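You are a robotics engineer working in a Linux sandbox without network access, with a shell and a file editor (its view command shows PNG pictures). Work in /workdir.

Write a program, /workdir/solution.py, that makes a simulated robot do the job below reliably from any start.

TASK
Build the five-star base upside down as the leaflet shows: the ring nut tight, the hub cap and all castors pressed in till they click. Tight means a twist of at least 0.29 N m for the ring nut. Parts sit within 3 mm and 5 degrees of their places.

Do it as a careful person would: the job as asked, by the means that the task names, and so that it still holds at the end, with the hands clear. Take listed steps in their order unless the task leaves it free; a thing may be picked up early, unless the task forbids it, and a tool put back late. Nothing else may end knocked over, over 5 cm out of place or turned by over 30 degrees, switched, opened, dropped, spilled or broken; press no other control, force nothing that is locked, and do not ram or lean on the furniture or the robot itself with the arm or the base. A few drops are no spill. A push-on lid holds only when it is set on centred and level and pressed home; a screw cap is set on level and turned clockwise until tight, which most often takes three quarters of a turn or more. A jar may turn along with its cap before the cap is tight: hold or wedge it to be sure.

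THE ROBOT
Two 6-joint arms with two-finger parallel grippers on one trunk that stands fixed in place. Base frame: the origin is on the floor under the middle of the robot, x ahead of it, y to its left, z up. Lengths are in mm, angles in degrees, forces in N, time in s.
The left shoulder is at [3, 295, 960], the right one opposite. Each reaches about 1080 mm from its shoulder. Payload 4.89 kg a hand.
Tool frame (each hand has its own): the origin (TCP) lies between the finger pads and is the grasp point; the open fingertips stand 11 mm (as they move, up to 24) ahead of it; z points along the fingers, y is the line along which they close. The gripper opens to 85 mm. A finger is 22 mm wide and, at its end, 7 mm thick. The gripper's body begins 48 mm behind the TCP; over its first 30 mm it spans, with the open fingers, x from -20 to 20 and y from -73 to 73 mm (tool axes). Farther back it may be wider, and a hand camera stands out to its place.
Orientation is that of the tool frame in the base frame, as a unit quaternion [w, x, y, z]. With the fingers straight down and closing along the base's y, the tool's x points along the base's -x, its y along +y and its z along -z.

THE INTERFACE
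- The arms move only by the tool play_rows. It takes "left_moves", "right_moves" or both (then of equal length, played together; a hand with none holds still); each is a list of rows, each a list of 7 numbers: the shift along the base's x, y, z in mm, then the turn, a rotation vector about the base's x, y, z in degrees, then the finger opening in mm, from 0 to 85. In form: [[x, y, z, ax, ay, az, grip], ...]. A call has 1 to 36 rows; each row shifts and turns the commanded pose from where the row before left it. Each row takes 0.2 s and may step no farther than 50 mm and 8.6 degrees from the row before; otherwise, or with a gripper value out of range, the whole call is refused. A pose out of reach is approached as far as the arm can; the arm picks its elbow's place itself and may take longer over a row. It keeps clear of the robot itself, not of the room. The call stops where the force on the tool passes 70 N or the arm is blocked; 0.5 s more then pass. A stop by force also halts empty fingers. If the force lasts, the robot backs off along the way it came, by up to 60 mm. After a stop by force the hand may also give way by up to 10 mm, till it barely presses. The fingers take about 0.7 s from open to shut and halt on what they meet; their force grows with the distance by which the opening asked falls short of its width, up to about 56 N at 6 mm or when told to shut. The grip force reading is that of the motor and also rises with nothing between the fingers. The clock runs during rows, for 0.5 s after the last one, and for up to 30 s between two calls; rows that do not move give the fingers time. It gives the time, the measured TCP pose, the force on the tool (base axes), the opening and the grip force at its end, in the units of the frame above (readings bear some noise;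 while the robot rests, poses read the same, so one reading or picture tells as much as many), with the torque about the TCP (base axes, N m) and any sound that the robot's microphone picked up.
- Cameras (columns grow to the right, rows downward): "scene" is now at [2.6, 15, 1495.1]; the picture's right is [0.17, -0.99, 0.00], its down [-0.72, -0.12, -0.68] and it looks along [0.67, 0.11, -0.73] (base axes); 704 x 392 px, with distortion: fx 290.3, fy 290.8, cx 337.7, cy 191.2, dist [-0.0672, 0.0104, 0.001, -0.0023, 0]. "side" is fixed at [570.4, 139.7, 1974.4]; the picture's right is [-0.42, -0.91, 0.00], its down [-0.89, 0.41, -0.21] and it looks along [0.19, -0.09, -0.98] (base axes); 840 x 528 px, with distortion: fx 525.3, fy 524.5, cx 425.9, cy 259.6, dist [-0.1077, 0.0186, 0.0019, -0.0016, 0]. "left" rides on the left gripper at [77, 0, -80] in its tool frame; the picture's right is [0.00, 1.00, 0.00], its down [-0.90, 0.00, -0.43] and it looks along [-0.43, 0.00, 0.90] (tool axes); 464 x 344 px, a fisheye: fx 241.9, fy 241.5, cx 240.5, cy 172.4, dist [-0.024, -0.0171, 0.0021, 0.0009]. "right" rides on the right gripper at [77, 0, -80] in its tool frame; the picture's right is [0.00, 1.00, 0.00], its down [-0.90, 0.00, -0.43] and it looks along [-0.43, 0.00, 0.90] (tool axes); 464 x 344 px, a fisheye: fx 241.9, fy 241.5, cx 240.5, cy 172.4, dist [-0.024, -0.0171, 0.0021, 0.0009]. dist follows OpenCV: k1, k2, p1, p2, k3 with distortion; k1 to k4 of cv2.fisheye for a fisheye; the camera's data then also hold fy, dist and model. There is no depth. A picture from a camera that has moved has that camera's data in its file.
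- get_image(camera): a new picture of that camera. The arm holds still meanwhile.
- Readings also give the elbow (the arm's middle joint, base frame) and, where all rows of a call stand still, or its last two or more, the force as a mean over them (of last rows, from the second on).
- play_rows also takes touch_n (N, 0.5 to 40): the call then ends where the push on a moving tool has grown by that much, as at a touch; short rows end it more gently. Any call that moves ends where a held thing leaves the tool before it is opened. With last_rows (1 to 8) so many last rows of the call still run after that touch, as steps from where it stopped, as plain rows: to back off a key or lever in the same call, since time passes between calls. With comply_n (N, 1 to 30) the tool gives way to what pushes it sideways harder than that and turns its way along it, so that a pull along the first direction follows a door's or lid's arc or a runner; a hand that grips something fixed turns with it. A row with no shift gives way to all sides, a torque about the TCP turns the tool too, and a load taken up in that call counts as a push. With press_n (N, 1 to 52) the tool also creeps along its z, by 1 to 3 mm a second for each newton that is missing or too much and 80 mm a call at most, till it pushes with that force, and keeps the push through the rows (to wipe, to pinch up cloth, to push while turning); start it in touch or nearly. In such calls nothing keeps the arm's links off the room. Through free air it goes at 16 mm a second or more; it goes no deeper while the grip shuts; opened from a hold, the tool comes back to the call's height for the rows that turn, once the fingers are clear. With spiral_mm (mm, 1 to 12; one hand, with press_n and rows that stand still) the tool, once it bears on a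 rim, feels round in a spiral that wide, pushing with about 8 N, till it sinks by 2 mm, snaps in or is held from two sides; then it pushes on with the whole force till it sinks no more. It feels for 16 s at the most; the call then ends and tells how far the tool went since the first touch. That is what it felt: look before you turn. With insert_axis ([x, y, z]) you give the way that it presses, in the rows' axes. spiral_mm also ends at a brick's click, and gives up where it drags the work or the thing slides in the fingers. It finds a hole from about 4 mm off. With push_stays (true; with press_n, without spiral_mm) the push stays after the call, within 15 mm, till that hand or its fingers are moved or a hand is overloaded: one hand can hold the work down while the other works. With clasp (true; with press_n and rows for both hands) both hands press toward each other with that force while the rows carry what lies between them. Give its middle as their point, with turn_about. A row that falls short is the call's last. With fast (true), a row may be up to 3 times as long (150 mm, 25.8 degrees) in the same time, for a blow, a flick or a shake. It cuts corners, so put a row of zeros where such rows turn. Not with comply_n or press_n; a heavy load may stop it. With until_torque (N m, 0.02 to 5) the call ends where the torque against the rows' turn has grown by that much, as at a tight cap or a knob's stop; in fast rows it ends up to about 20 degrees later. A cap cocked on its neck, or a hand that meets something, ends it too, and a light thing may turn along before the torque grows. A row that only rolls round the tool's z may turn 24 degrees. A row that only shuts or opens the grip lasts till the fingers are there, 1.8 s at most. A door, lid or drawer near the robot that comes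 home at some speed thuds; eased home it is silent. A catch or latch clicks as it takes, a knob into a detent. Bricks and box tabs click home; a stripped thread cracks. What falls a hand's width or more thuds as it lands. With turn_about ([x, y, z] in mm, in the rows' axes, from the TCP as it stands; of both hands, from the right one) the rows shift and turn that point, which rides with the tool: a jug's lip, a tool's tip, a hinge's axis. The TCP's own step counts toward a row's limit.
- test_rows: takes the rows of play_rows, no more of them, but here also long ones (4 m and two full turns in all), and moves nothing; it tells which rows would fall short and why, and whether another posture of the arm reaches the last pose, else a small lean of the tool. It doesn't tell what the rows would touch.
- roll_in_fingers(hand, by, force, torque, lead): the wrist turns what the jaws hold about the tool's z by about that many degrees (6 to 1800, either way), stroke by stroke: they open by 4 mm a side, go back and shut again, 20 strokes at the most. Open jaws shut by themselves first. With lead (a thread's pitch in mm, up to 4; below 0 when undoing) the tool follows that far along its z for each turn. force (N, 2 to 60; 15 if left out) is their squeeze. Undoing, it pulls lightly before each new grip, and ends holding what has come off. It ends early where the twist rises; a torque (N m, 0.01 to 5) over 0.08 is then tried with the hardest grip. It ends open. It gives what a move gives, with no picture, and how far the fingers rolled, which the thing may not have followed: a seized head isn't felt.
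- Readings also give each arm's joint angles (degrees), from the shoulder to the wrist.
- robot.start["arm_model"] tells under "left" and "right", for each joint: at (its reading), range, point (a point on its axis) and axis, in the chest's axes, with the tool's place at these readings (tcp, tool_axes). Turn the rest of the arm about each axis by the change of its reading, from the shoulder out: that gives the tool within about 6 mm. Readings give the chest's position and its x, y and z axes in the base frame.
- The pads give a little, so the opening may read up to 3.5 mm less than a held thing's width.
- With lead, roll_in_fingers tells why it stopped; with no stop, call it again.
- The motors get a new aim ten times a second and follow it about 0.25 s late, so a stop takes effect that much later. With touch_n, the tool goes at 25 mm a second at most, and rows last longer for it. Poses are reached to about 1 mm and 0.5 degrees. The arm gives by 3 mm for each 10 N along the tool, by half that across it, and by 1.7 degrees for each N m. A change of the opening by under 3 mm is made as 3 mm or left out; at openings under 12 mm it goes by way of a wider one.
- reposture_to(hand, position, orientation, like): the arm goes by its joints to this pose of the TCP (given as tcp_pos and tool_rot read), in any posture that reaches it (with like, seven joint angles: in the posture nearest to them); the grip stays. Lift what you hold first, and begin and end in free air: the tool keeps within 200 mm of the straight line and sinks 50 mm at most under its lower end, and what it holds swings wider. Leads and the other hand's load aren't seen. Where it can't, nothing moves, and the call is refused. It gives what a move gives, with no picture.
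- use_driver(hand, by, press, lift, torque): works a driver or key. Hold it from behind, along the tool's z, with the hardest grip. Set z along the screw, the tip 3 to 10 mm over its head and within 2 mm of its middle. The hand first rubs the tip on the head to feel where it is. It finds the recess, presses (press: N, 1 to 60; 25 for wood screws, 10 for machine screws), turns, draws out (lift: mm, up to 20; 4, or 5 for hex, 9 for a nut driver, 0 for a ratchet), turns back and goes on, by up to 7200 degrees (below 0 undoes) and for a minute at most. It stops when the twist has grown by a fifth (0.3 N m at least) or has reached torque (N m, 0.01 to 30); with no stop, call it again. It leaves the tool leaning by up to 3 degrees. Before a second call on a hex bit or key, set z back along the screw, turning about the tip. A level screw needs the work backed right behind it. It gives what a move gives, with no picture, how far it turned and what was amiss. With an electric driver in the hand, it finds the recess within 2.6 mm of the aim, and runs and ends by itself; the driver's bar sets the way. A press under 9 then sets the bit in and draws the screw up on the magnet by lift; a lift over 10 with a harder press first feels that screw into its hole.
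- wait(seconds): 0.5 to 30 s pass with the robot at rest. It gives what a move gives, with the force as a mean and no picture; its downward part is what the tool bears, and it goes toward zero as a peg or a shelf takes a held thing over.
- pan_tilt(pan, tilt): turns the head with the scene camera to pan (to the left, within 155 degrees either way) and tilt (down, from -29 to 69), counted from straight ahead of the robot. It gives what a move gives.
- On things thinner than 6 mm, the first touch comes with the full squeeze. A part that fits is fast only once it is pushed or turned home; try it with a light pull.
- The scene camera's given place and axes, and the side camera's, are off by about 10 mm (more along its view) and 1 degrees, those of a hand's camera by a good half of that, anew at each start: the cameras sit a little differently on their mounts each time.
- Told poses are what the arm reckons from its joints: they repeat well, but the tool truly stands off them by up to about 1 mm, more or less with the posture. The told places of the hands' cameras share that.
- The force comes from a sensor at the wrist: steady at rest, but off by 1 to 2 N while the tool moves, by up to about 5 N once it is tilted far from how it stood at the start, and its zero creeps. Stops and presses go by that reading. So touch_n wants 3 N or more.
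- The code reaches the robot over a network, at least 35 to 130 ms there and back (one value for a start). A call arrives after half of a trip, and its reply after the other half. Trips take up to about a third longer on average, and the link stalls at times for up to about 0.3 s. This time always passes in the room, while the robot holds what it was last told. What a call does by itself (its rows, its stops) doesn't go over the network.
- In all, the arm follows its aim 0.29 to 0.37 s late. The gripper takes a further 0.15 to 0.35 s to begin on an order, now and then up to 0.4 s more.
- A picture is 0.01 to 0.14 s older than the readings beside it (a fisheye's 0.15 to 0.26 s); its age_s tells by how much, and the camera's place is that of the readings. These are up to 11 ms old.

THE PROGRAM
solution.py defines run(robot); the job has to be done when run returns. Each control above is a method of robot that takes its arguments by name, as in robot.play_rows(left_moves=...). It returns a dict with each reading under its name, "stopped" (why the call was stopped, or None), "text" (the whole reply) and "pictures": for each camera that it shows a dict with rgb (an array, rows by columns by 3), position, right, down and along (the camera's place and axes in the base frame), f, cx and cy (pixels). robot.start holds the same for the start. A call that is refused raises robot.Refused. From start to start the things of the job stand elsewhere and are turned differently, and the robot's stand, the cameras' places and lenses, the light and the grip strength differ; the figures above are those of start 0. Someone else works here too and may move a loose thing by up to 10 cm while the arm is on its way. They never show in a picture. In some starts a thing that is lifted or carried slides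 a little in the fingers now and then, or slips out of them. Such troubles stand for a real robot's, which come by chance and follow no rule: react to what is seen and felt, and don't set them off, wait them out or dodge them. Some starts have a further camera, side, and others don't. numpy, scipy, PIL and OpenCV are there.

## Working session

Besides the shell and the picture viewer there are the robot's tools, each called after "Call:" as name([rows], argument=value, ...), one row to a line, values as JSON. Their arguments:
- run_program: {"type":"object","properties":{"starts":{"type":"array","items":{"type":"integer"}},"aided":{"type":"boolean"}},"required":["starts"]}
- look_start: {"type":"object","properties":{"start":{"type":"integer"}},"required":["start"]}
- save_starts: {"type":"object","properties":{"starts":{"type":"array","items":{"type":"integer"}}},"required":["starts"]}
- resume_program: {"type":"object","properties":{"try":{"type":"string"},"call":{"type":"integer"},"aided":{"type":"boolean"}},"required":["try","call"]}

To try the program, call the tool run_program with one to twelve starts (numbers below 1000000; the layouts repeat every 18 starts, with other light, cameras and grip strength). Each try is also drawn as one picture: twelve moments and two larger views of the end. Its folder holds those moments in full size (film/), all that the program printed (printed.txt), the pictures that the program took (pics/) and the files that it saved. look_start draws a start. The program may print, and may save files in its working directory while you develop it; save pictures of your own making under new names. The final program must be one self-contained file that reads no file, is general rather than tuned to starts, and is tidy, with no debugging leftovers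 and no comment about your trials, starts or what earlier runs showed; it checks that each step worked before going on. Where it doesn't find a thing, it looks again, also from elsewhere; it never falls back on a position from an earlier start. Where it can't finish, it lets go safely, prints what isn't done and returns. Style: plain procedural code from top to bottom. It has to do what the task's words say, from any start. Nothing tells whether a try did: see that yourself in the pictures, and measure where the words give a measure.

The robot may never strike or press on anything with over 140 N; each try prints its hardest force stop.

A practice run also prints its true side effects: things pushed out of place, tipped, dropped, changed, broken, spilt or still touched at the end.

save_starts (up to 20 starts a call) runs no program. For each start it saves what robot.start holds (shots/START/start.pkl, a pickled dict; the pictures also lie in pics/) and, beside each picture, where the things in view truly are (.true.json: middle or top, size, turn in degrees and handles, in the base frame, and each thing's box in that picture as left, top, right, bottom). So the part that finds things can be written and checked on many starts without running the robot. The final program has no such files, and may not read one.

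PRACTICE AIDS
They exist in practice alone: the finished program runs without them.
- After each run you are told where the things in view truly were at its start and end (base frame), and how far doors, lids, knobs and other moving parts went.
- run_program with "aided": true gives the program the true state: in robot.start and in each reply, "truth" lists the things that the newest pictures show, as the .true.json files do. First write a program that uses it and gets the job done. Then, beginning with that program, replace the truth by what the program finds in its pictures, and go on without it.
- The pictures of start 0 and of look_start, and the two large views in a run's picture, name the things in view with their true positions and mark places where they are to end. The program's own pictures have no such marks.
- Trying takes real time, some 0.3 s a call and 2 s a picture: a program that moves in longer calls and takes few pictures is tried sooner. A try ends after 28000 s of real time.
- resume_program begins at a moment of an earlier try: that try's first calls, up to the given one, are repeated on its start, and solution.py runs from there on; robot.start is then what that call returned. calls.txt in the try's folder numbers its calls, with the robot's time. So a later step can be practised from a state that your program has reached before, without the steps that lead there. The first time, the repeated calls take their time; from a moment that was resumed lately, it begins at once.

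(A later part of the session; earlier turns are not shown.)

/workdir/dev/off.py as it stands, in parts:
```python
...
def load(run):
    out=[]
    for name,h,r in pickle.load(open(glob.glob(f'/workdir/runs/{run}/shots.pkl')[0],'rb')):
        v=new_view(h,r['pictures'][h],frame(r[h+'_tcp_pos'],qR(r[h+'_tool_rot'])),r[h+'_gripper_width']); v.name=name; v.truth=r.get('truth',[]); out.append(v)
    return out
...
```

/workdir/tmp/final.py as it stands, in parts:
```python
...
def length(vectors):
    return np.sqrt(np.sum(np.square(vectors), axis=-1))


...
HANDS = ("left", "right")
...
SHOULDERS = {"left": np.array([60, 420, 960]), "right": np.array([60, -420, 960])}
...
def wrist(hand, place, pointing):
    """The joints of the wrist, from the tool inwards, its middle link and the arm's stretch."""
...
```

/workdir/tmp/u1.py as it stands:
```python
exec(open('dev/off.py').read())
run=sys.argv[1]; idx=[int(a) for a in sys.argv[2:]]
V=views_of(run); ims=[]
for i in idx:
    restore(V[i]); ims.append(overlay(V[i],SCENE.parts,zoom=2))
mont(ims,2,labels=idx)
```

```bash
cd /workdir; sed -n 1,215p src/c_finding.py
```

```text
# ----------------------------------------------------------------------------------- finding

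TOP = 740                                       # the height of the table
SCENE = Record(parts=[], boards=[], backdrop=[], area=None, surveyed=False, tight=False)
COUNTS = {"hub": 1, "plate": 1, "leg": 5, "castor": 5, "nut": 1, "bush": 5, "cap": 1}
ROUND = ("plate", "nut", "cap", "bush")
# How each part may rest: its turn from upright, and the yaws in which it is looked for.
UPRIGHT = (0 * X, [0])
RESTS = {"hub": [(0 * X, range(0, 72, 6))], "plate": [UPRIGHT], "nut": [UPRIGHT],
         "leg": [(0 * X, range(0, 360, 5)), (90 * X, []), (-90 * X, []), (180 * X, [])],
         "castor": [(lean, range(0, 360, step)) for lean, step in
                    ((90 * X, 45), (-90 * X, 45), (93 * Y, 30), (-46.5 * Y, 30), (0 * X, 20))],
         "bush": [UPRIGHT, (78.6 * X, range(0, 360, 20)), (180 * X, [0])],
         "cap": [UPRIGHT, (50.7 * X, range(0, 360, 30)), (180 * X, [0])]}
FLAT = (3, 3, 0.05, 0.05, 0.05, 3)              # the slack of a thing that can only slide
# Bare metal is dark or white as the light falls, so there the outline has to count.
STRESS = {"leg": (1, 0.3, 0, 1), "bush": (0.8, 0.6, 1, 1)}


def ground(spots, margin=0):
    """The height of the table or, farther than the margin from its edges, of a board."""
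    inside = [abs(apply(inverse(board.pose), spots)) + margin < board.shape.corners.max(0)
              for board in SCENE.boards]
    return TOP + 9 * np.any([within[..., 0] & within[..., 1] for within in inside], axis=0)


def resting(kind, rotation, spot):
    """A part, so turned, with its middle over the spot and its lowest point on what is there."""
    item = thing(kind, frame(rotation=rotation))
    shift = spot - middle(item)
    shift[2] = ground(spot) - corners(item)[:, 2].min()
    return thing(kind, shifted(item.pose, shift))


def at_rest(item):
    """The part in the nearest pose in which it can rest on level ground."""
    rotation, up = item.pose[:3, :3], item.pose[2, :3]
    spin = turn(Z, (heading(up) - 90) * (item.kind in ROUND))
    rest = max((spin @ turn(lean, -1) @ Z for lean, _ in RESTS[item.kind]), key=up.dot)
    return resting(item.kind, swing(rotation @ rest, Z) @ rotation, middle(item))


def lattice(centre, half, pitch):
    """A level grid of points that reaches half (along x, along y) to each side of the centre."""
    rows, columns = (pitch * np.arange(-n, n + 1) for n in np.broadcast_to(half, 2) // pitch)
    return centre + rows[:, None, None] * X + columns[:, None] * Y


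def area_round(spot, half):
    """The least and most x and y of a patch of the table."""
    return np.clip(spot[:2] + [[-half], [half]], *SCENE.area)


def visible(view, points, hiding=()):
    """1 for points that lie in the picture with neither the hand nor a hiding block in line."""
    free = np.ones(view.rgb.shape[:2], np.float32)
    for block in [*blocks([view.gripper]), *hiding]:
        hull = cv2.convexHull(np.round(project(view, block) * 4).astype(np.int32))
        cv2.fillConvexPoly(free, hull, 0, shift=2)
    pixels = project(view, points)
    return sample(cv2.erode(free, np.ones((5, 5))), pixels) * in_picture(view, pixels)


def clarity(view, item):
    """How well a view shows a thing: 1 for all of it from 300 mm straight above."""
    sight = camera(view)[:3, 3] - middle(item)
    shown = visible(view, apply(item.pose, item.shape.samples[None, ::5, 0])).mean()
    return 300 * shown ** 2 * sight[2] / length(sight) ** 2


def best_views(views, item, count):
    return sorted(views, key=lambda view: clarity(view, item), reverse=True)[:count]


def mosaic(views, points, layer, hiding=()):
    """A map's values on a grid of points, each from the view most nearly above it, and which
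    points were seen at all."""
    values, best = None, np.zeros(points.shape[:2])
    for view in views:
        steep = unit(camera(view)[:3, 3] - points)[..., 2] * visible(view, points, hiding)
        seen = sample(getattr(maps(view), layer), project(view, points))
        values = 0 * seen if values is None else values
        better = steep > np.maximum(best, 0.45)
        values[better], best[better] = seen[better], steep[better]
    return values, np.float32(best > 0)


def extent(kind):
    """Half the size of the patch in which a part and its surround are compared with a view."""
    return 1.05 * SHAPES[kind].radius + 14


def agreement(item, eye, centre, pitch, paints, seen):
    """For each shift of a part over a map: its paints' overlap with the map's, and their sum."""
    rays = unit(lattice(centre, extent(item.kind), pitch) - eye)
    paint = cast([item], eye, rays.reshape(-1, 3))[1].reshape(rays.shape[:2])
    stress = np.float32(STRESS.get(item.kind, (1, 0.8, 0.3, 1)))
    expected, paints = np.float32(LOOKS[paint, 3:]) * stress, paints * stress
    rim = np.ones((2 * int(6 / pitch) + 1,) * 2)
    window = cv2.dilate(np.float32(paint != TABLE), rim) * (paint != MIRROR)
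    weights = cv2.merge([window, np.sum(expected ** 2, -1)])
    total = cv2.matchTemplate(cv2.merge([np.sum(paints ** 2, -1), 0.8 * seen + 0.2]), weights,
                              cv2.TM_CCORR)
    return np.array([2 * cv2.matchTemplate(paints, expected, cv2.TM_CCORR), total])


def guesses(kind, views, others, area, rise=0):
    """Poses within the area, best first, that suit the paints as seen from above: at rest on the
    ground, or so far above it."""
    pitch, found = np.clip(SHAPES[kind].radius // 10, 3, 5), []
    for lean, yaws in filter(itemgetter(1), RESTS[kind]):
        height = np.ptp((SHAPES[kind].corners @ turn(lean, -1))[:, 2])
        level = np.r_[area.mean(0), TOP + rise + (20 if kind == "hub" else height + 3)]
        points = lattice(level, np.ptp(area, axis=0) / 2 + extent(kind), pitch)
        layer = mosaic(views, points, "paints", blocks(others, TOP + rise + 3))
        for rotation in (turn(Z, yaw) @ turn(lean, 1) for yaw in yaws):
            item = resting(kind, rotation, level)
            score = np.divide(*agreement(item, level + 2000 * Z, level, pitch, *layer))
            for peak in np.argwhere((score == cv2.dilate(score, np.ones((7, 7)))) & (score > 0.25)):
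                spot = np.r_[level[:2] + pitch * (peak - np.array(score.shape) // 2), TOP]
                found.append(Record(score=score[tuple(peak)], rotation=rotation, spot=spot))
    return sorted(found, key=lambda guess: -guess.score)


def perched(item):
    """Poses in which a part lies on other things, with one side or all of it."""
    level, poses = at_rest(item), []
    along = turn(Z, heading(level.pose[:3, 0]))
    for rise, axis in product((6, 15, 30), (0 * X, X, Y, -X, -Y)):
        tilt = turn(along @ axis, np.degrees(np.arctan2(rise, item.shape.radius)))
        poses.append(shifted(turned(level.pose, tilt, middle(level)), rise * Z))
    return poses


def castor_poses(pose):
    """Batches of poses in which a castor's wheels look much the same and its stem doesn't."""
    axle, centre = pose[:3, 1], pose[:3, 3]
    level = turned(pose, swing(axle, unit(axle * (Z if abs(axle[2]) > 0.5 else X + Y))), centre)
    for start in [pose] + [turned(level, turn(axis, 14), centre) for axis in (X, Y, -X, -Y)]:
        yield [[start @ frame(rotation=turn(Z, side) @ turn(Y, spin)) for spin in range(0, 360, 15)]
               for side in (0, 180)]


def support(item, views, others, share):
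    """How much speaks for a pose with that share of matching edges: more edges count more."""
    return (3 * share - 1) * sum(outline(view, item, others).weight.sum() for view in views)


def right_way_round(leg, views, others):
    """The leg on that face and with that end ahead for which the views show most of its edges."""
    rivals = [thing("leg", leg.pose @ turned(np.eye(4), turn(Z, end) @ turn(X, roll),
                                             leg.shape.middle))
              for end, roll in product((0, 180), (0, 90, 180, 270))]
    return max(rivals, key=lambda rival: support(
        rival, views, others, fit([rival], views, others, (4, 4, 3, 3, 3, 3), reaches=(5, 3, 2))))


def recognise(rivals, views, others, reach):
    """Of rival poses of one part, each within reach of the truth, fits the best; gives it with
    its merit, which is 1 where all its edges and paints are seen as they should be."""
    kind, spot = rivals[0].kind, middle(rivals[0])
    views, pitch = best_views(views, rivals[0], 3), np.clip(SHAPES[kind].radius / 30, 1, 3)
    wide = lattice(spot, extent(kind) + reach, pitch)
    hiding = [block for block in blocks(others, corners(rivals[0])[:, 2].min() + 3)
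              if length((block.mean(0) - spot)[:2]) > 8]
    layers = [(camera(view)[:3, 3], mosaic([view], wide, "paints", hiding)) for view in views[:2]]

    def slide(pose):
        if kind == "castor" and abs(pose[2, 1]) < 0.5 and pose[2, 3] > ground(spot) + 42:
            pose = frame(pose[:3, 3], turn(Z, heading(pose[:3, 1]) - 90))   # upright in a post
        item = thing(kind, pose)
        centre = np.r_[middle(item)[:2], spot[2]]
        score = np.divide(*sum(agreement(item, eye, centre, pitch, *seen) for eye, seen in layers))
        peak = np.unravel_index(np.argmax(score), score.shape)
        shift = spot - centre + np.r_[pitch * (peak - np.array(score.shape) // 2), 0]
        return score[peak], thing(kind, shifted(pose, shift))

    def settle(poses, lean):
        fitted, tried = [], []
        for _, item in sorted(map(slide, poses), key=first, reverse=True):
            if len(tried) < 2 and all(length(corners(item) - c).max() > 8 for c in tried):
                tried.append(corners(item))
                tilt = min(lean, 2) if item.pose[2, 2] > 0.999 else lean
                edges = fit([item], views, others, (5, 5, 4, tilt, tilt, 8), reaches=(7, 4, 3, 2))
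                buried = np.max(ground(corners(item), 8) - corners(item)[:, 2])
                fitted.append((edges * slide(item.pose)[0] * ramp(buried, 20, 4), item))
        return max(fitted, key=first)

    lean = 8 if kind == "castor" else 3 if kind in ("bush", "cap") else 1
    best = settle([rival.pose for rival in rivals], lean)
    if kind in ("bush", "cap") or (kind == "castor" and best[0] < 0.55):
        for rest, yaws in RESTS[kind]:
            poses = [resting(kind, turn(Z, yaw) @ turn(rest, 1), spot).pose for yaw in yaws]
            best = max(best, settle(poses, lean), key=first)
    if best[0] < 0.15:
        return best
    if kind == "castor":
        for batches in castor_poses(best[1].pose):
            best = max(best, *(settle(poses, 8) for poses in batches), key=first)
            if best[0] > 0.5:
                break
        return best
    if best[0] < 0.55:
        merit, item = settle(perched(best[1]), 5)
        best = (merit, item) if merit > 1.15 * best[0] else best
    if kind == "leg" and (best[0] < 0.55 or best[1].pose[2, 2] < 0.99):
        best = settle([right_way_round(best[1], views, others).pose], 3)
    level_off(best[1], views, others)
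    return best


def level_off(item, views, others):
    """Sets a part exactly as it rests on level ground, if the views agree as well with that."""
    level = at_rest(item)
    if length(corners(level) - corners(item)).max() < 6:
```

```bash
cd /workdir; for r in $(grep -l "^INJECT = 3" runs/*/solution.py | cut -d/ -f2); do echo == $r; grep -E "roll (left|right)|expected|inspect .* leg|MISHAP|choice .* leg|lean [4-6][0-9] " runs/$r/log.txt | grep -v "w 8[45]" | cut -c1-140 | head -48; done; sed -n 173,182p src/a_geometry.py; grep -n "def rail" -A4 src/a_geometry.py; grep -n "^PIN\|^SOCKET" src/a_geometry.py
```

```text
== 014_start25
 134.4 expected bush [645.2  48.8 753.6] z[-0.  0.  1.] yaw 0.1
 163.0 expected bush [ 899.9 -235.1  762.6] z[-0. -0.  1.] yaw -0.0
 192.8 expected castor [733.4  81.9 760.7] z[-0.03  1.    0.  ] yaw 1.4
 209.4 inspect 0.81 leg [948.9 461.7 758.6] z[ 0.01 -0.06  1.  ] yaw 139.1 moved [ 0.9 -0.6 -0.5] [ 1.5 -1.3 -0.1]
 209.4 roll left inf 0 leg [948.9 461.7 758.6] z[ 0.01 -0.06  1.  ] yaw 139.1
 223.3 MISHAP the left hand was held up on its way
 261.2 roll left inf 0 leg [630.8 469.1 754.9] z[ 0. -0.  1.] yaw -0.2
 288.8 MISHAP the left hand was held up on its way
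 329.7 choice left 0.0 True 0 leg [631.6 468.9 754.9] z[0. 0. 1.] yaw 0.3
 348.0 inspect 0.83 leg [631.4 468.6 754.9] z[ 0. -0.  1.] yaw 0.3 moved [-0.2 -0.4  0. ] [0. 0. 0.]
 348.0 choice left 0.0 True 0 leg [631.4 468.6 754.9] z[ 0. -0.  1.] yaw 0.3
== 014_start27
 125.1 expected bush [656.3   3.8 753.6] z[-0. -0.  1.] yaw 0.2
 149.6 expected bush [ 692.3 -437.8  750.4] z[-0.04 -0.98  0.2 ] yaw -2.4
 176.6 expected castor [758.5   6.4 760. ] z[-0.52  0.85  0.01] yaw 31.5
 195.7 inspect 0.85 leg [773.5 518.  763.9] z[ 0. -0.  1.] yaw 0.1 moved [-0.3  0.4  0. ] [0.  0.  0.1]
 195.7 roll left inf 0 leg [773.5 518.  763.9] z[ 0. -0.  1.] yaw 0.1
 205.4 MISHAP the left hand was held up on its way
 244.4 roll left inf 0 leg [709.4 394.7 755. ] z[ 0. -0.  1.] yaw -59.1
 271.9 MISHAP the left hand was held up on its way
 310.0 choice left 0.2 True 0 leg [704.6 386.8 754.9] z[-0.  0.  1.] yaw -59.5
 329.1 inspect 0.77 leg [705.2 387.5 755.3] z[-0.06 -0.02  1.  ] yaw -59.4 moved [ 1.5  1.  -0.8] [ 1.3 -3.5  0.1]
 329.1 choice left 0.2 True 0 leg [705.2 387.5 755.3] z[-0.06 -0.02  1.  ] yaw -59.4
== 014_start28
 121.9 expected bush [700.9  47.  751.3] z[-0. -0.  1.] yaw -0.5
 157.6 expected bush [720.2  66.  750.4] z[-0.77  0.6   0.2 ] yaw -127.8
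 193.8 expected castor [822.4  60.3 760.5] z[-0.74  0.67  0.  ] yaw 47.8
 210.9 inspect 0.92 leg [667.4 552.2 763.9] z[ 0. -0.  1.] yaw 0.0 moved [ 0.  -0.3 -0. ] [ 0.  -0.  -0.1]
 210.9 roll left inf 0 leg [667.4 552.2 763.9] z[ 0. -0.  1.] yaw 0.0
 221.4    . l 25 [620.8 434.9 845.3] lean 67 roll 62 F [-4.8 -4.8 -1.5] Mz -0.64 w 27.9  left hand out of reach, approached as far as the ar
 221.4 MISHAP the left hand was held up on its way
 223.2    . l 5 [620.5 435.3 915.1] lean 67 roll 61 F [-4.5 -4.9 -2.3] Mz -0.61 w 27.9  
 264.1 roll left inf 0 leg [601.9 409.7 755. ] z[ 0. -0.  1.] yaw -60.0
 290.3 MISHAP the left hand was held up on its way
 358.5 choice left 0.2 True 0 leg [601.7 409.6 755. ] z[ 0. -0.  1.] yaw -59.7
 364.0 inspect 0.88 leg [601.6 409.6 754.9] z[-0.  0.  1.] yaw -59.5 moved [-0.4 -0.2 -0. ] [-0.  -0.   0.2]
 364.0 choice left 0.2 True 0 leg [601.6 409.6 754.9] z[-0.  0.  1.] yaw -59.5
== 014_start29
 125.4 expected bush [896.4 -44.8 753.6] z[-0.  0.  1.] yaw -0.1
 147.3 expected bush [ 709.9 -470.   750.4] z[ 0.18 -0.96  0.2 ] yaw 10.7
 171.3 expected castor [993.4 -18.5 760.9] z[ 0.82  0.58 -0.01] yaw -54.7
 187.7 inspect 0.86 leg [809.4 481.7 763.9] z[ 0. -0.  1.] yaw 0.0 moved [ 0.6 -0.  -0. ] [ 0.   0.  -0.1]
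 187.7 roll left inf 0 leg [809.4 481.7 763.9] z[ 0. -0.  1.] yaw 0.0
 198.7 MISHAP the left hand was held up on its way
 239.8 roll left inf 0 leg [703.  -37.9 754.9] z[0. 0. 1.] yaw 60.0
 270.1 MISHAP the left hand was held up on its way
 341.3 choice left 0.5 True 0 leg [703.5 -43.5 754.9] z[0. 0. 1.] yaw 59.7
 347.4 inspect 0.82 leg [704.2 -43.9 754.9] z[0. 0. 1.] yaw 59.9 moved [ 1.1 -0.6 -0. ] [-0.   0.   0.2]
 347.4 choice left 0.5 True 0 leg [704.2 -43.9 754.9] z[0. 0. 1.] yaw 59.9
== 015_start30
 108.6 inspect 0.86 leg [773.3 587.6 763.9] z[ 0. -0.  1.] yaw 0.1 moved [ 0.2 -0.8 -0. ] [0.  0.  0.2]
 108.6 roll left 19.725350888220746 124 leg [773.3 587.6 763.9] z[ 0. -0.  1.] yaw 0.1
 120.8    . l 24 [742.9 120.9 798.3] lean 55 roll -2 F [ 0.6  1.1 -2.3] Mz 0.02 w 27.5  
 123.4    . l 9 touch_=5 [744.4 121.5 774.4] lean 55 roll -2 F [ 0.2  1.  -1.3] Mz -0.03 w 27.5 the force on the tool changed by as much 
 124.8    . l 1 [743.9 121.3 774.8] lean 55 roll -3 F [1.3 0.1 1.8] Mz -0.06 w 40.5  
 125.7    . l 1 [733.9 104.3 788. ] lean 55 roll 0 F [-0.1  0.8 -0.6] Mz -0.06 w 40.5  
 125.7 expected leg [754.8 139.9 756.1] z[-0.5  -0.87  0.  ] yaw -29.8
 131.6 inspect 0.74 leg [747.7 130.1 753.7] z[-0.49 -0.87 -0.05] yaw -29.2 moved [ -7.7 -10.7  -2.1] [ 2.2 -1.5  0.6]
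 131.6 roll left 1.718818440788815 88 leg [747.7 130.1 753.7] z[-0.49 -0.87 -0.05] yaw -29.2
 142.0    . l 16 [743.2 121.4 800.8] lean 55 roll -2 F [-0.1  1.  -2.2] Mz -0.07 w 29.9  
 144.7    . l 9 touch_=5 [742.9 120.9 776. ] lean 55 roll -2 F [-0.3  1.1  0.9] Mz -0.01 w 29.9 the force on the tool changed by as much 
 146.4    . l 1 [742.9 120.9 775.8] lean 55 roll -2 F [-0.2  0.7 -0.6] Mz -0.06 w 40.1  
 147.4    . l 1 [731.9 103.1 790.2] lean 55 roll 0 F [ 0.3  0.8 -0.4] Mz -0.01 w 40.1  
 147.4 expected leg [754.1 139.7 755. ] z[-0. -0. -1.] yaw -30.1
 153.4 inspect 0.68 leg [742.4 122.9 752.9] z[ 0.    0.01 -1.  ] yaw -30.8 moved [-11.2 -15.9  -2.2] [ 0.4 -0.3 -0.7]
 153.4 choice left 21.4 False 106 leg [742.4 122.9 752.9] z[ 0.    0.01 -1.  ] yaw -30.8
 160.4 inspect 0.72 leg [742.2 122.3 754.9] z[ 0. -0. -1.] yaw -30.9 moved [ 0.  -0.4  2.2] [-0.4  0.3 -0.1]
 160.4 choice left 21.4 False 106 leg [742.2 122.3 754.9] z[ 0. -0. -1.] yaw -30.9
 172.5    . l 18 [849.5 162.7 801.1] lean 55 roll -10 F [ 1.4 -0.3 -1.7] Mz -0.12 w 27.5  
 175.1    . l 9 touch_=5 [850.5 162.6 775.9] lean 56 roll -9 F [0.2 0.  0.8] Mz -0.08 w 27.5 the force on the tool changed by as much 
 176.4    . l 1 [850.5 162.7 775.7] lean 56 roll -9 F [ 0.7  0.7 -0.7] Mz -0.06 w 40.8  
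 177.4    . l 1 [849.6 183.2 789.4] lean 56 roll -12 F [ 1.  -0.2 -0.3] Mz -0.08 w 40.5  
 177.4 choice left 10.7 False 88 leg [850.7 141.  756.1] z[ 0. -1. -0.] yaw 0.2
 185.0 inspect 0.73 leg [852.3 151.6 754.1] z[ 0.01 -1.    0.03] yaw 0.8 moved [ 1.4  9.5 -2.7] [-1.5 -0.3  0.6]
 185.0 choice left 10.7 False 88 leg [852.3 151.6 754.1] z[ 0.01 -1.    0.03] yaw 0.8
 196.6    . l 16 [850.1 162.8 798.2] lean 55 roll -9 F [ 1.   0.6 -2.1] Mz -0.06 w 29.9  
 199.3    . l 9 touch_=5 [850.7 162.2 772.3] lean 55 roll -10 F [1.8 0.1 0.4] Mz -0.06 w 29.9 the force on the tool changed by as much 
 200.6    . l 1 [850.  162.4 772.5] lean 55 roll -10 F [ 1.  -0.3  2.1] Mz -0.04 w 40.5  
 201.6    . l 1 [849.5 183.3 786.1] lean 55 roll -12 F [ 0.7 -0.1 -0.3] Mz -0.04 w 40.5  
 201.6 choice left 0.0 True 0 leg [850.8 140.2 755. ] z[-0. -0.  1.] yaw -0.1
 208.3 inspect 0.89 leg [848.6 153.  754.9] z[-0. -0.  1.] yaw 0.1 moved [-2.2 12.3 -0. ] [ 0.  -0.   0.3]
 208.3 choice left 0.0 True 0 leg [848.6 153.  754.9] z[-0. -0.  1.] yaw 0.1
== 015_start31
 108.7 inspect 0.85 leg [737.8 482.3 763.9] z[ 0. -0.  1.] yaw 0.1 moved [ 0.  -0.6 -0. ] [-0.   0.   0.2]
 108.7 roll left 19.716297027938978 124 leg [737.8 482.3 763.9] z[ 0. -0.  1.] yaw 0.1
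 121.5    . l 24 [860.7  42.1 797.7] lean 55 roll 6 F [-0.6 -0.3 -1.7] Mz 0.03 w 27.6  
 124.2    . l 9 touch_=5 [860.5  41.5 772.4] lean 55 roll 5 F [-0.8 -0.6  0.7] Mz 0.02 w 27.6 the force on the tool changed by as much 
 125.6    . l 1 [860.7  41.4 772.9] lean 55 roll 5 F [-0.2 -1.8  2.3] Mz 0.03 w 39.6  
 126.6    . l 1 [860.2  62.5 786.8] lean 55 roll 3 F [-0.7 -0.8 -0.4] Mz 0.07 w 39.6  
 126.6 expected leg [861.1  19.5 756.1] z[-0.  1.  0.] yaw 0.2
 132.9 inspect 0.79 leg [861.7  35.6 753.7] z[ 0.    1.   -0.02] yaw -0.1 moved [ 0.5 16.7 -3.2] [-1.  -0.7 -0.3]
 132.9 roll left 1.8779987614954723 70 leg [861.7  35.6 753.7] z[ 0.    1.   -0.02] yaw -0.1
 144.3    . l 16 [861.5  41.5 801.5] lean 55 roll 6 F [-0.5 -0.9 -2.1] Mz 0.04 w 30.0  
 147.0    . l 9 touch_=5 [860.6  41.8 775.4] lean 55 roll 6 F [-0.8 -1.2  0.4] Mz 0.09 w 30.0 the force on the tool changed by as much 
 148.4    . l 1 [860.3  42.8 775.2] lean 55 roll 6 F [-1.2 -0.6 -0.7] Mz 0.12 w 40.0  
 149.4    . l 1 [860.3  63.1 789.1] lean 55 roll 3 F [-0.5 -0.8 -0.5] Mz 0.05 w 40.0  
 149.4 expected leg [860.8  19.8 755. ] z[ 0.  0. -1.] yaw 0.1
 155.6 inspect 0.71 leg [861.4  38.  752.3] z[ 0.   -0.01 -1.  ] yaw -0.6 moved [ 0.5 19.5 -3. ] [-0.4 -0.2 -0.7]
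 155.6 choice left 21.7 False 106 leg [861.4  38.  752.3] z[ 0.   -0.01 -1.  ] yaw -0.6
 163.8 inspect 0.75 leg [861.6  38.5 753.4] z[ 0.01  0.04 -1.  ] yaw -0.5 moved [ 0.1 -0.3  0.5] [ 2.9 -0.4  0.1]
 163.8 choice left 21.8 False 106 leg [861.6  38.5 753.4] z[ 0.01  0.04 -1.  ] yaw -0.5
 176.0    . l 14 [702.5 -12.3 801.1] lean 55 roll 14 F [ 2.2 -0.1 -1.9] Mz 0.22 w 27.6  
 178.7    . l 9 touch_=5 [703.  -11.9 776.2] lean 55 roll 14 F [2.3 0.6 0.4] Mz 0.25 w 27.6 the force on the tool changed by as much 
 180.1    . l 1 [702.9 -12.2 775.1] lean 55 roll 14 F [ 2.3 -0.5 -0.4] Mz 0.24 w 40.0  
 181.1    . l 1 [692.3 -30.2 789.8] lean 55 roll 16 F [ 2.3 -0.2 -0.3] Mz 0.21 w 40.0  
 181.1 choice left 10.7 False 70 leg [714.5   6.4 756.1] z[ 0.5   0.86 -0.  ] yaw -30.1
 189.3 inspect 0.73 leg [706.5  -7.  756.1] z[ 0.5   0.87 -0.  ] yaw -29.7 moved [ -8.3 -14.2  -0. ] [-0.   0.   0.4]
 189.3 choice left 10.7 False 70 leg [706.5  -7.  756.1] z[ 0.5   0.87 -0.  ] yaw -29.7
 202.4    . l 18 [703.1 -13.1 798.7] lean 55 roll 15 F [ 2.3 -0.2 -2.3] Mz 0.21 w 29.2  
 205.1    . l 9 touch_=5 [703.6 -12.1 773.6] lean 55 roll 15 F [2.3 0.3 0.2] Mz 0.24 w 29.2 the force on the tool changed by as much 
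 206.5    . l 1 [703.7 -12.1 774.1] lean 55 roll 15 F [3.2 0.6 1.7] Mz 0.27 w 40.4  
 207.6    . l 1 [692.8 -30.1 788.3] lean 55 roll 17 F [ 2.2 -0.1 -0.2] Mz 0.19 w 40.8  
 207.6 choice left 0.0 True 0 leg [714.6   6.2 755. ] z[0. 0. 1.] yaw -30.2
 214.4 inspect 0.85 leg [708.3  -3.9 754.9] z[-0.  0.  1.] yaw -30.2 moved [ -6.3 -10.2  -0. ] [-0.  -0.   0.1]
 214.4 choice left 0.0 True 0 leg [708.3  -3.9 754.9] z[-0.  0.  1.] yaw -30.2
== 015_start32
    "leg": solid(prism(taper(-10, 30.2, 13, 13), 5, 29.8, SHINY),
                 prism(taper(30, 186, rail(30), rail(186)), 6, 29.8, SHINY),
                 prism(taper(30, 186, 9, 7), 0, 6, SHINY),
                 prism(circle(16, SOCKET), 5, 29.8, SHINY), prism(circle(12, SOCKET), 0, 5, SHINY),
                 mark(circle(8.45, SOCKET), 29.8, POCKET),
                 *[mark(circle(3.8, x), height, HOLE, face)
                   for x in (0, 18.1) for height, face in ((29.8, np.eye(4)), (-5, FLIP))],
                 *[mark(taper(x, min(x + 16.3, 179), rail(x) - 3.25, rail(x + 16) - 3.25), 29.8,
                        POCKET) for x in 33.5 + 19.4 * np.arange(8)]),
    "plate": solid(prism(circle(59.6), 0, 3.4, BLACK), prism(circle(24.9), 3.4, 17.8, BLACK),
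155:def rail(x):
156-    """Half the width of a leg's beam, x from its first hole."""
157-    return 15.1 - (x - 30) * 0.0186
158-
159-
160:PIN, SOCKET = 34.4, 194.4   # from the hub's axis to a leg's first hole, and on to its socket
```

```bash
cd /workdir; python3 tmp/u1.py 021_start64 48 49 50 51
```

```text
(no output)
```

View /workdir/tmp/v.png

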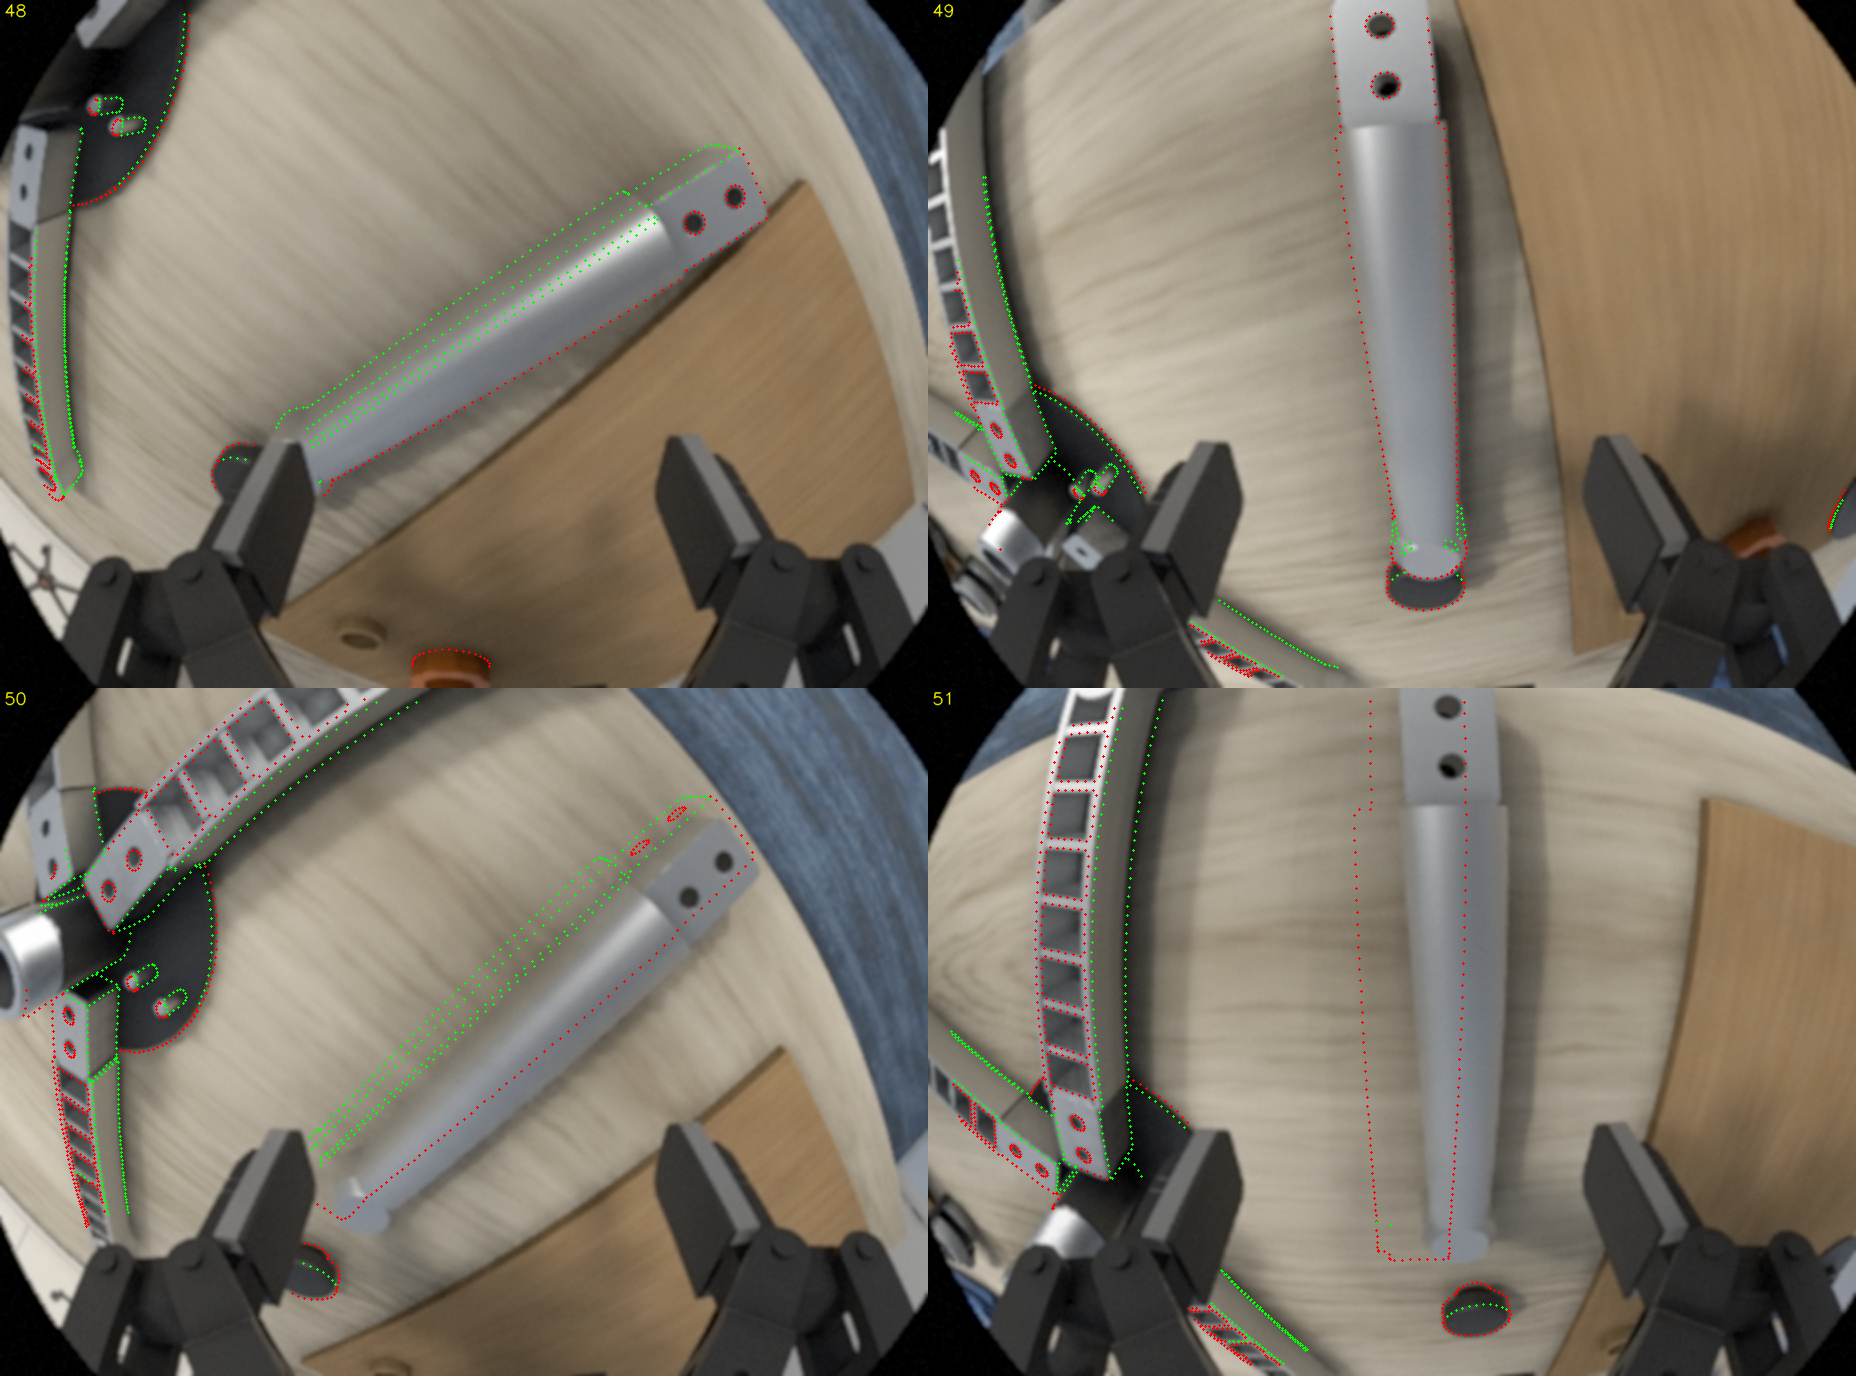

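```bash
cd /workdir; cat > tmp/x12.py <<'EOF'
exec(open('dev/off.py').read())
import glob,re,pickle
st=pickle.load(open(sorted(glob.glob('shots/*/start.pkl'))[0],'rb'))
m=st['arm_model']['left']
for k,v in m.items(): print(k,v)
rows_=[]
for f in sorted(glob.glob('runs/01[2-9]_*/views.pkl')+glob.glob('runs/021_*/views.pkl')):
    run=f.split('/')[1]
    with open(f,'rb') as fh:
        i=0
        while True:
            try: r=pickle.load(fh)
            except EOFError: break
            hand=r['hand']; other=HANDS[hand=='left']
            pose=r['gripper'][0]; w=wrist(hand,pose[:3,3],pose[:3,2])
            d=length(w.joints-SHOULDERS[other])
            rows_.append((d.min(),run,i,hand,pose[:3,3].round(),pose[:3,2].round(2),d.round(),w.joints[0].round(),w.joints[1].round(),w.joints[3].round())); i+=1
rows_.sort(key=lambda r:r[0])
for r in rows_[:12]: print(round(r[0]),*r[1:])
EOF
timeout 560 python3 tmp/x12.py
```

```text
at [24.53, 17.83, 0.0, 86.65, 104.5, 89.98, 24.59]
range [[-170.0, 170.0], [-95.0, 112.0], [0.0, 0.0], [2.0, 164.0], [-66.0, 273.0], [-170.0, 170.0], [-175.0, 175.0]]
point [[60.0, 420.0, 0.0], [2.7, 294.5, 0.0], [2.7, 294.5, 0.0], [175.5, 359.6, 404.6], [520.8, 202.0, 306.6], [468.1, 86.5, 306.6], [559.1, 44.9, 206.6]]
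axis [[0.0, 0.0, -1.0], [0.4151, 0.9098, 0.0], [0.0, 0.0, 0.0], [0.4151, 0.9098, 0.0], [-0.4151, -0.9098, 0.0], [0.9098, -0.4151, 0.0005], [-0.0002, 0.0006, 1.0]]
slides [False, False, False, False, False, False, False]
tcp [559.1, 44.9, 64.6]
tool_axes [[-1.0, -0.0011, -0.0002], [-0.0011, 1.0, -0.0006], [0.0002, -0.0006, -1.0]]
265 021_start57 109 right [477. 406. 860.] [ 0.69  0.31 -0.65] [272. 265. 332. 399. 421.] [ 310.  330. 1018.] [276. 266. 951.] [394. 202. 951.]
270 017_start41 81 right [475. 401. 860.] [ 0.68  0.34 -0.65] [275. 270. 337. 403. 427.] [ 309.  320. 1017.] [275. 257. 948.] [393. 193. 948.]
274 018_start44 96 right [488. 409. 860.] [ 0.69  0.32 -0.65] [282. 274. 340. 407. 427.] [ 322.  330. 1017.] [286. 267. 948.] [404. 202. 948.]
277 021_start59 85 right [478. 367. 860.] [ 0.72  0.26 -0.65] [277. 277. 343. 409. 435.] [ 304.  304. 1017.] [268. 238. 950.] [386. 174. 950.]
322 018_start43 81 right [554. 400. 860.] [ 0.7   0.29 -0.65] [341. 322. 389. 456. 462.] [ 384.  331. 1017.] [345. 270. 948.] [458. 197. 948.]
343 013_start39 263 right [496. 396. 860.] [ 0.5   0.5  -0.71] [355. 343. 410. 477. 490.] [ 376.  274. 1031.] [335. 215. 961.] [446. 139. 961.]
344 021_start60 81 right [548. 319. 860.] [ 0.73  0.21 -0.65] [352. 344. 411. 478. 493.] [ 372.  268. 1017.] [330. 207. 951.] [440. 131. 951.]
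346 019_start48 91 right [599. 442. 860.] [ 0.7   0.28 -0.65] [376. 346. 411. 476. 467.] [ 429.  373. 1018.] [389. 313. 948.] [500. 239. 948.]
349 017_start35 93 right [597. 364. 860.] [ 0.74  0.15 -0.65] [373. 349. 416. 482. 483.] [ 416.  328. 1017.] [373. 265. 953.] [483. 188. 953.]
351 019_start53 97 right [589. 350. 860.] [ 0.74  0.16 -0.65] [372. 351. 418. 485. 489.] [ 410.  310. 1019.] [366. 248. 954.] [476. 171. 954.]
377 019_start47 97 right [620. 333. 860.] [ 0.75  0.12 -0.65] [400. 377. 443. 509. 509.] [ 439.  304. 1018.] [393. 243. 954.] [500. 162. 954.]
378 019_start52 93 right [557. 261. 862.] [ 0.74  0.18 -0.65] [382. 378. 444. 511. 527.] [ 379.  219. 1019.] [334. 159. 953.] [440.  78. 953.]
```

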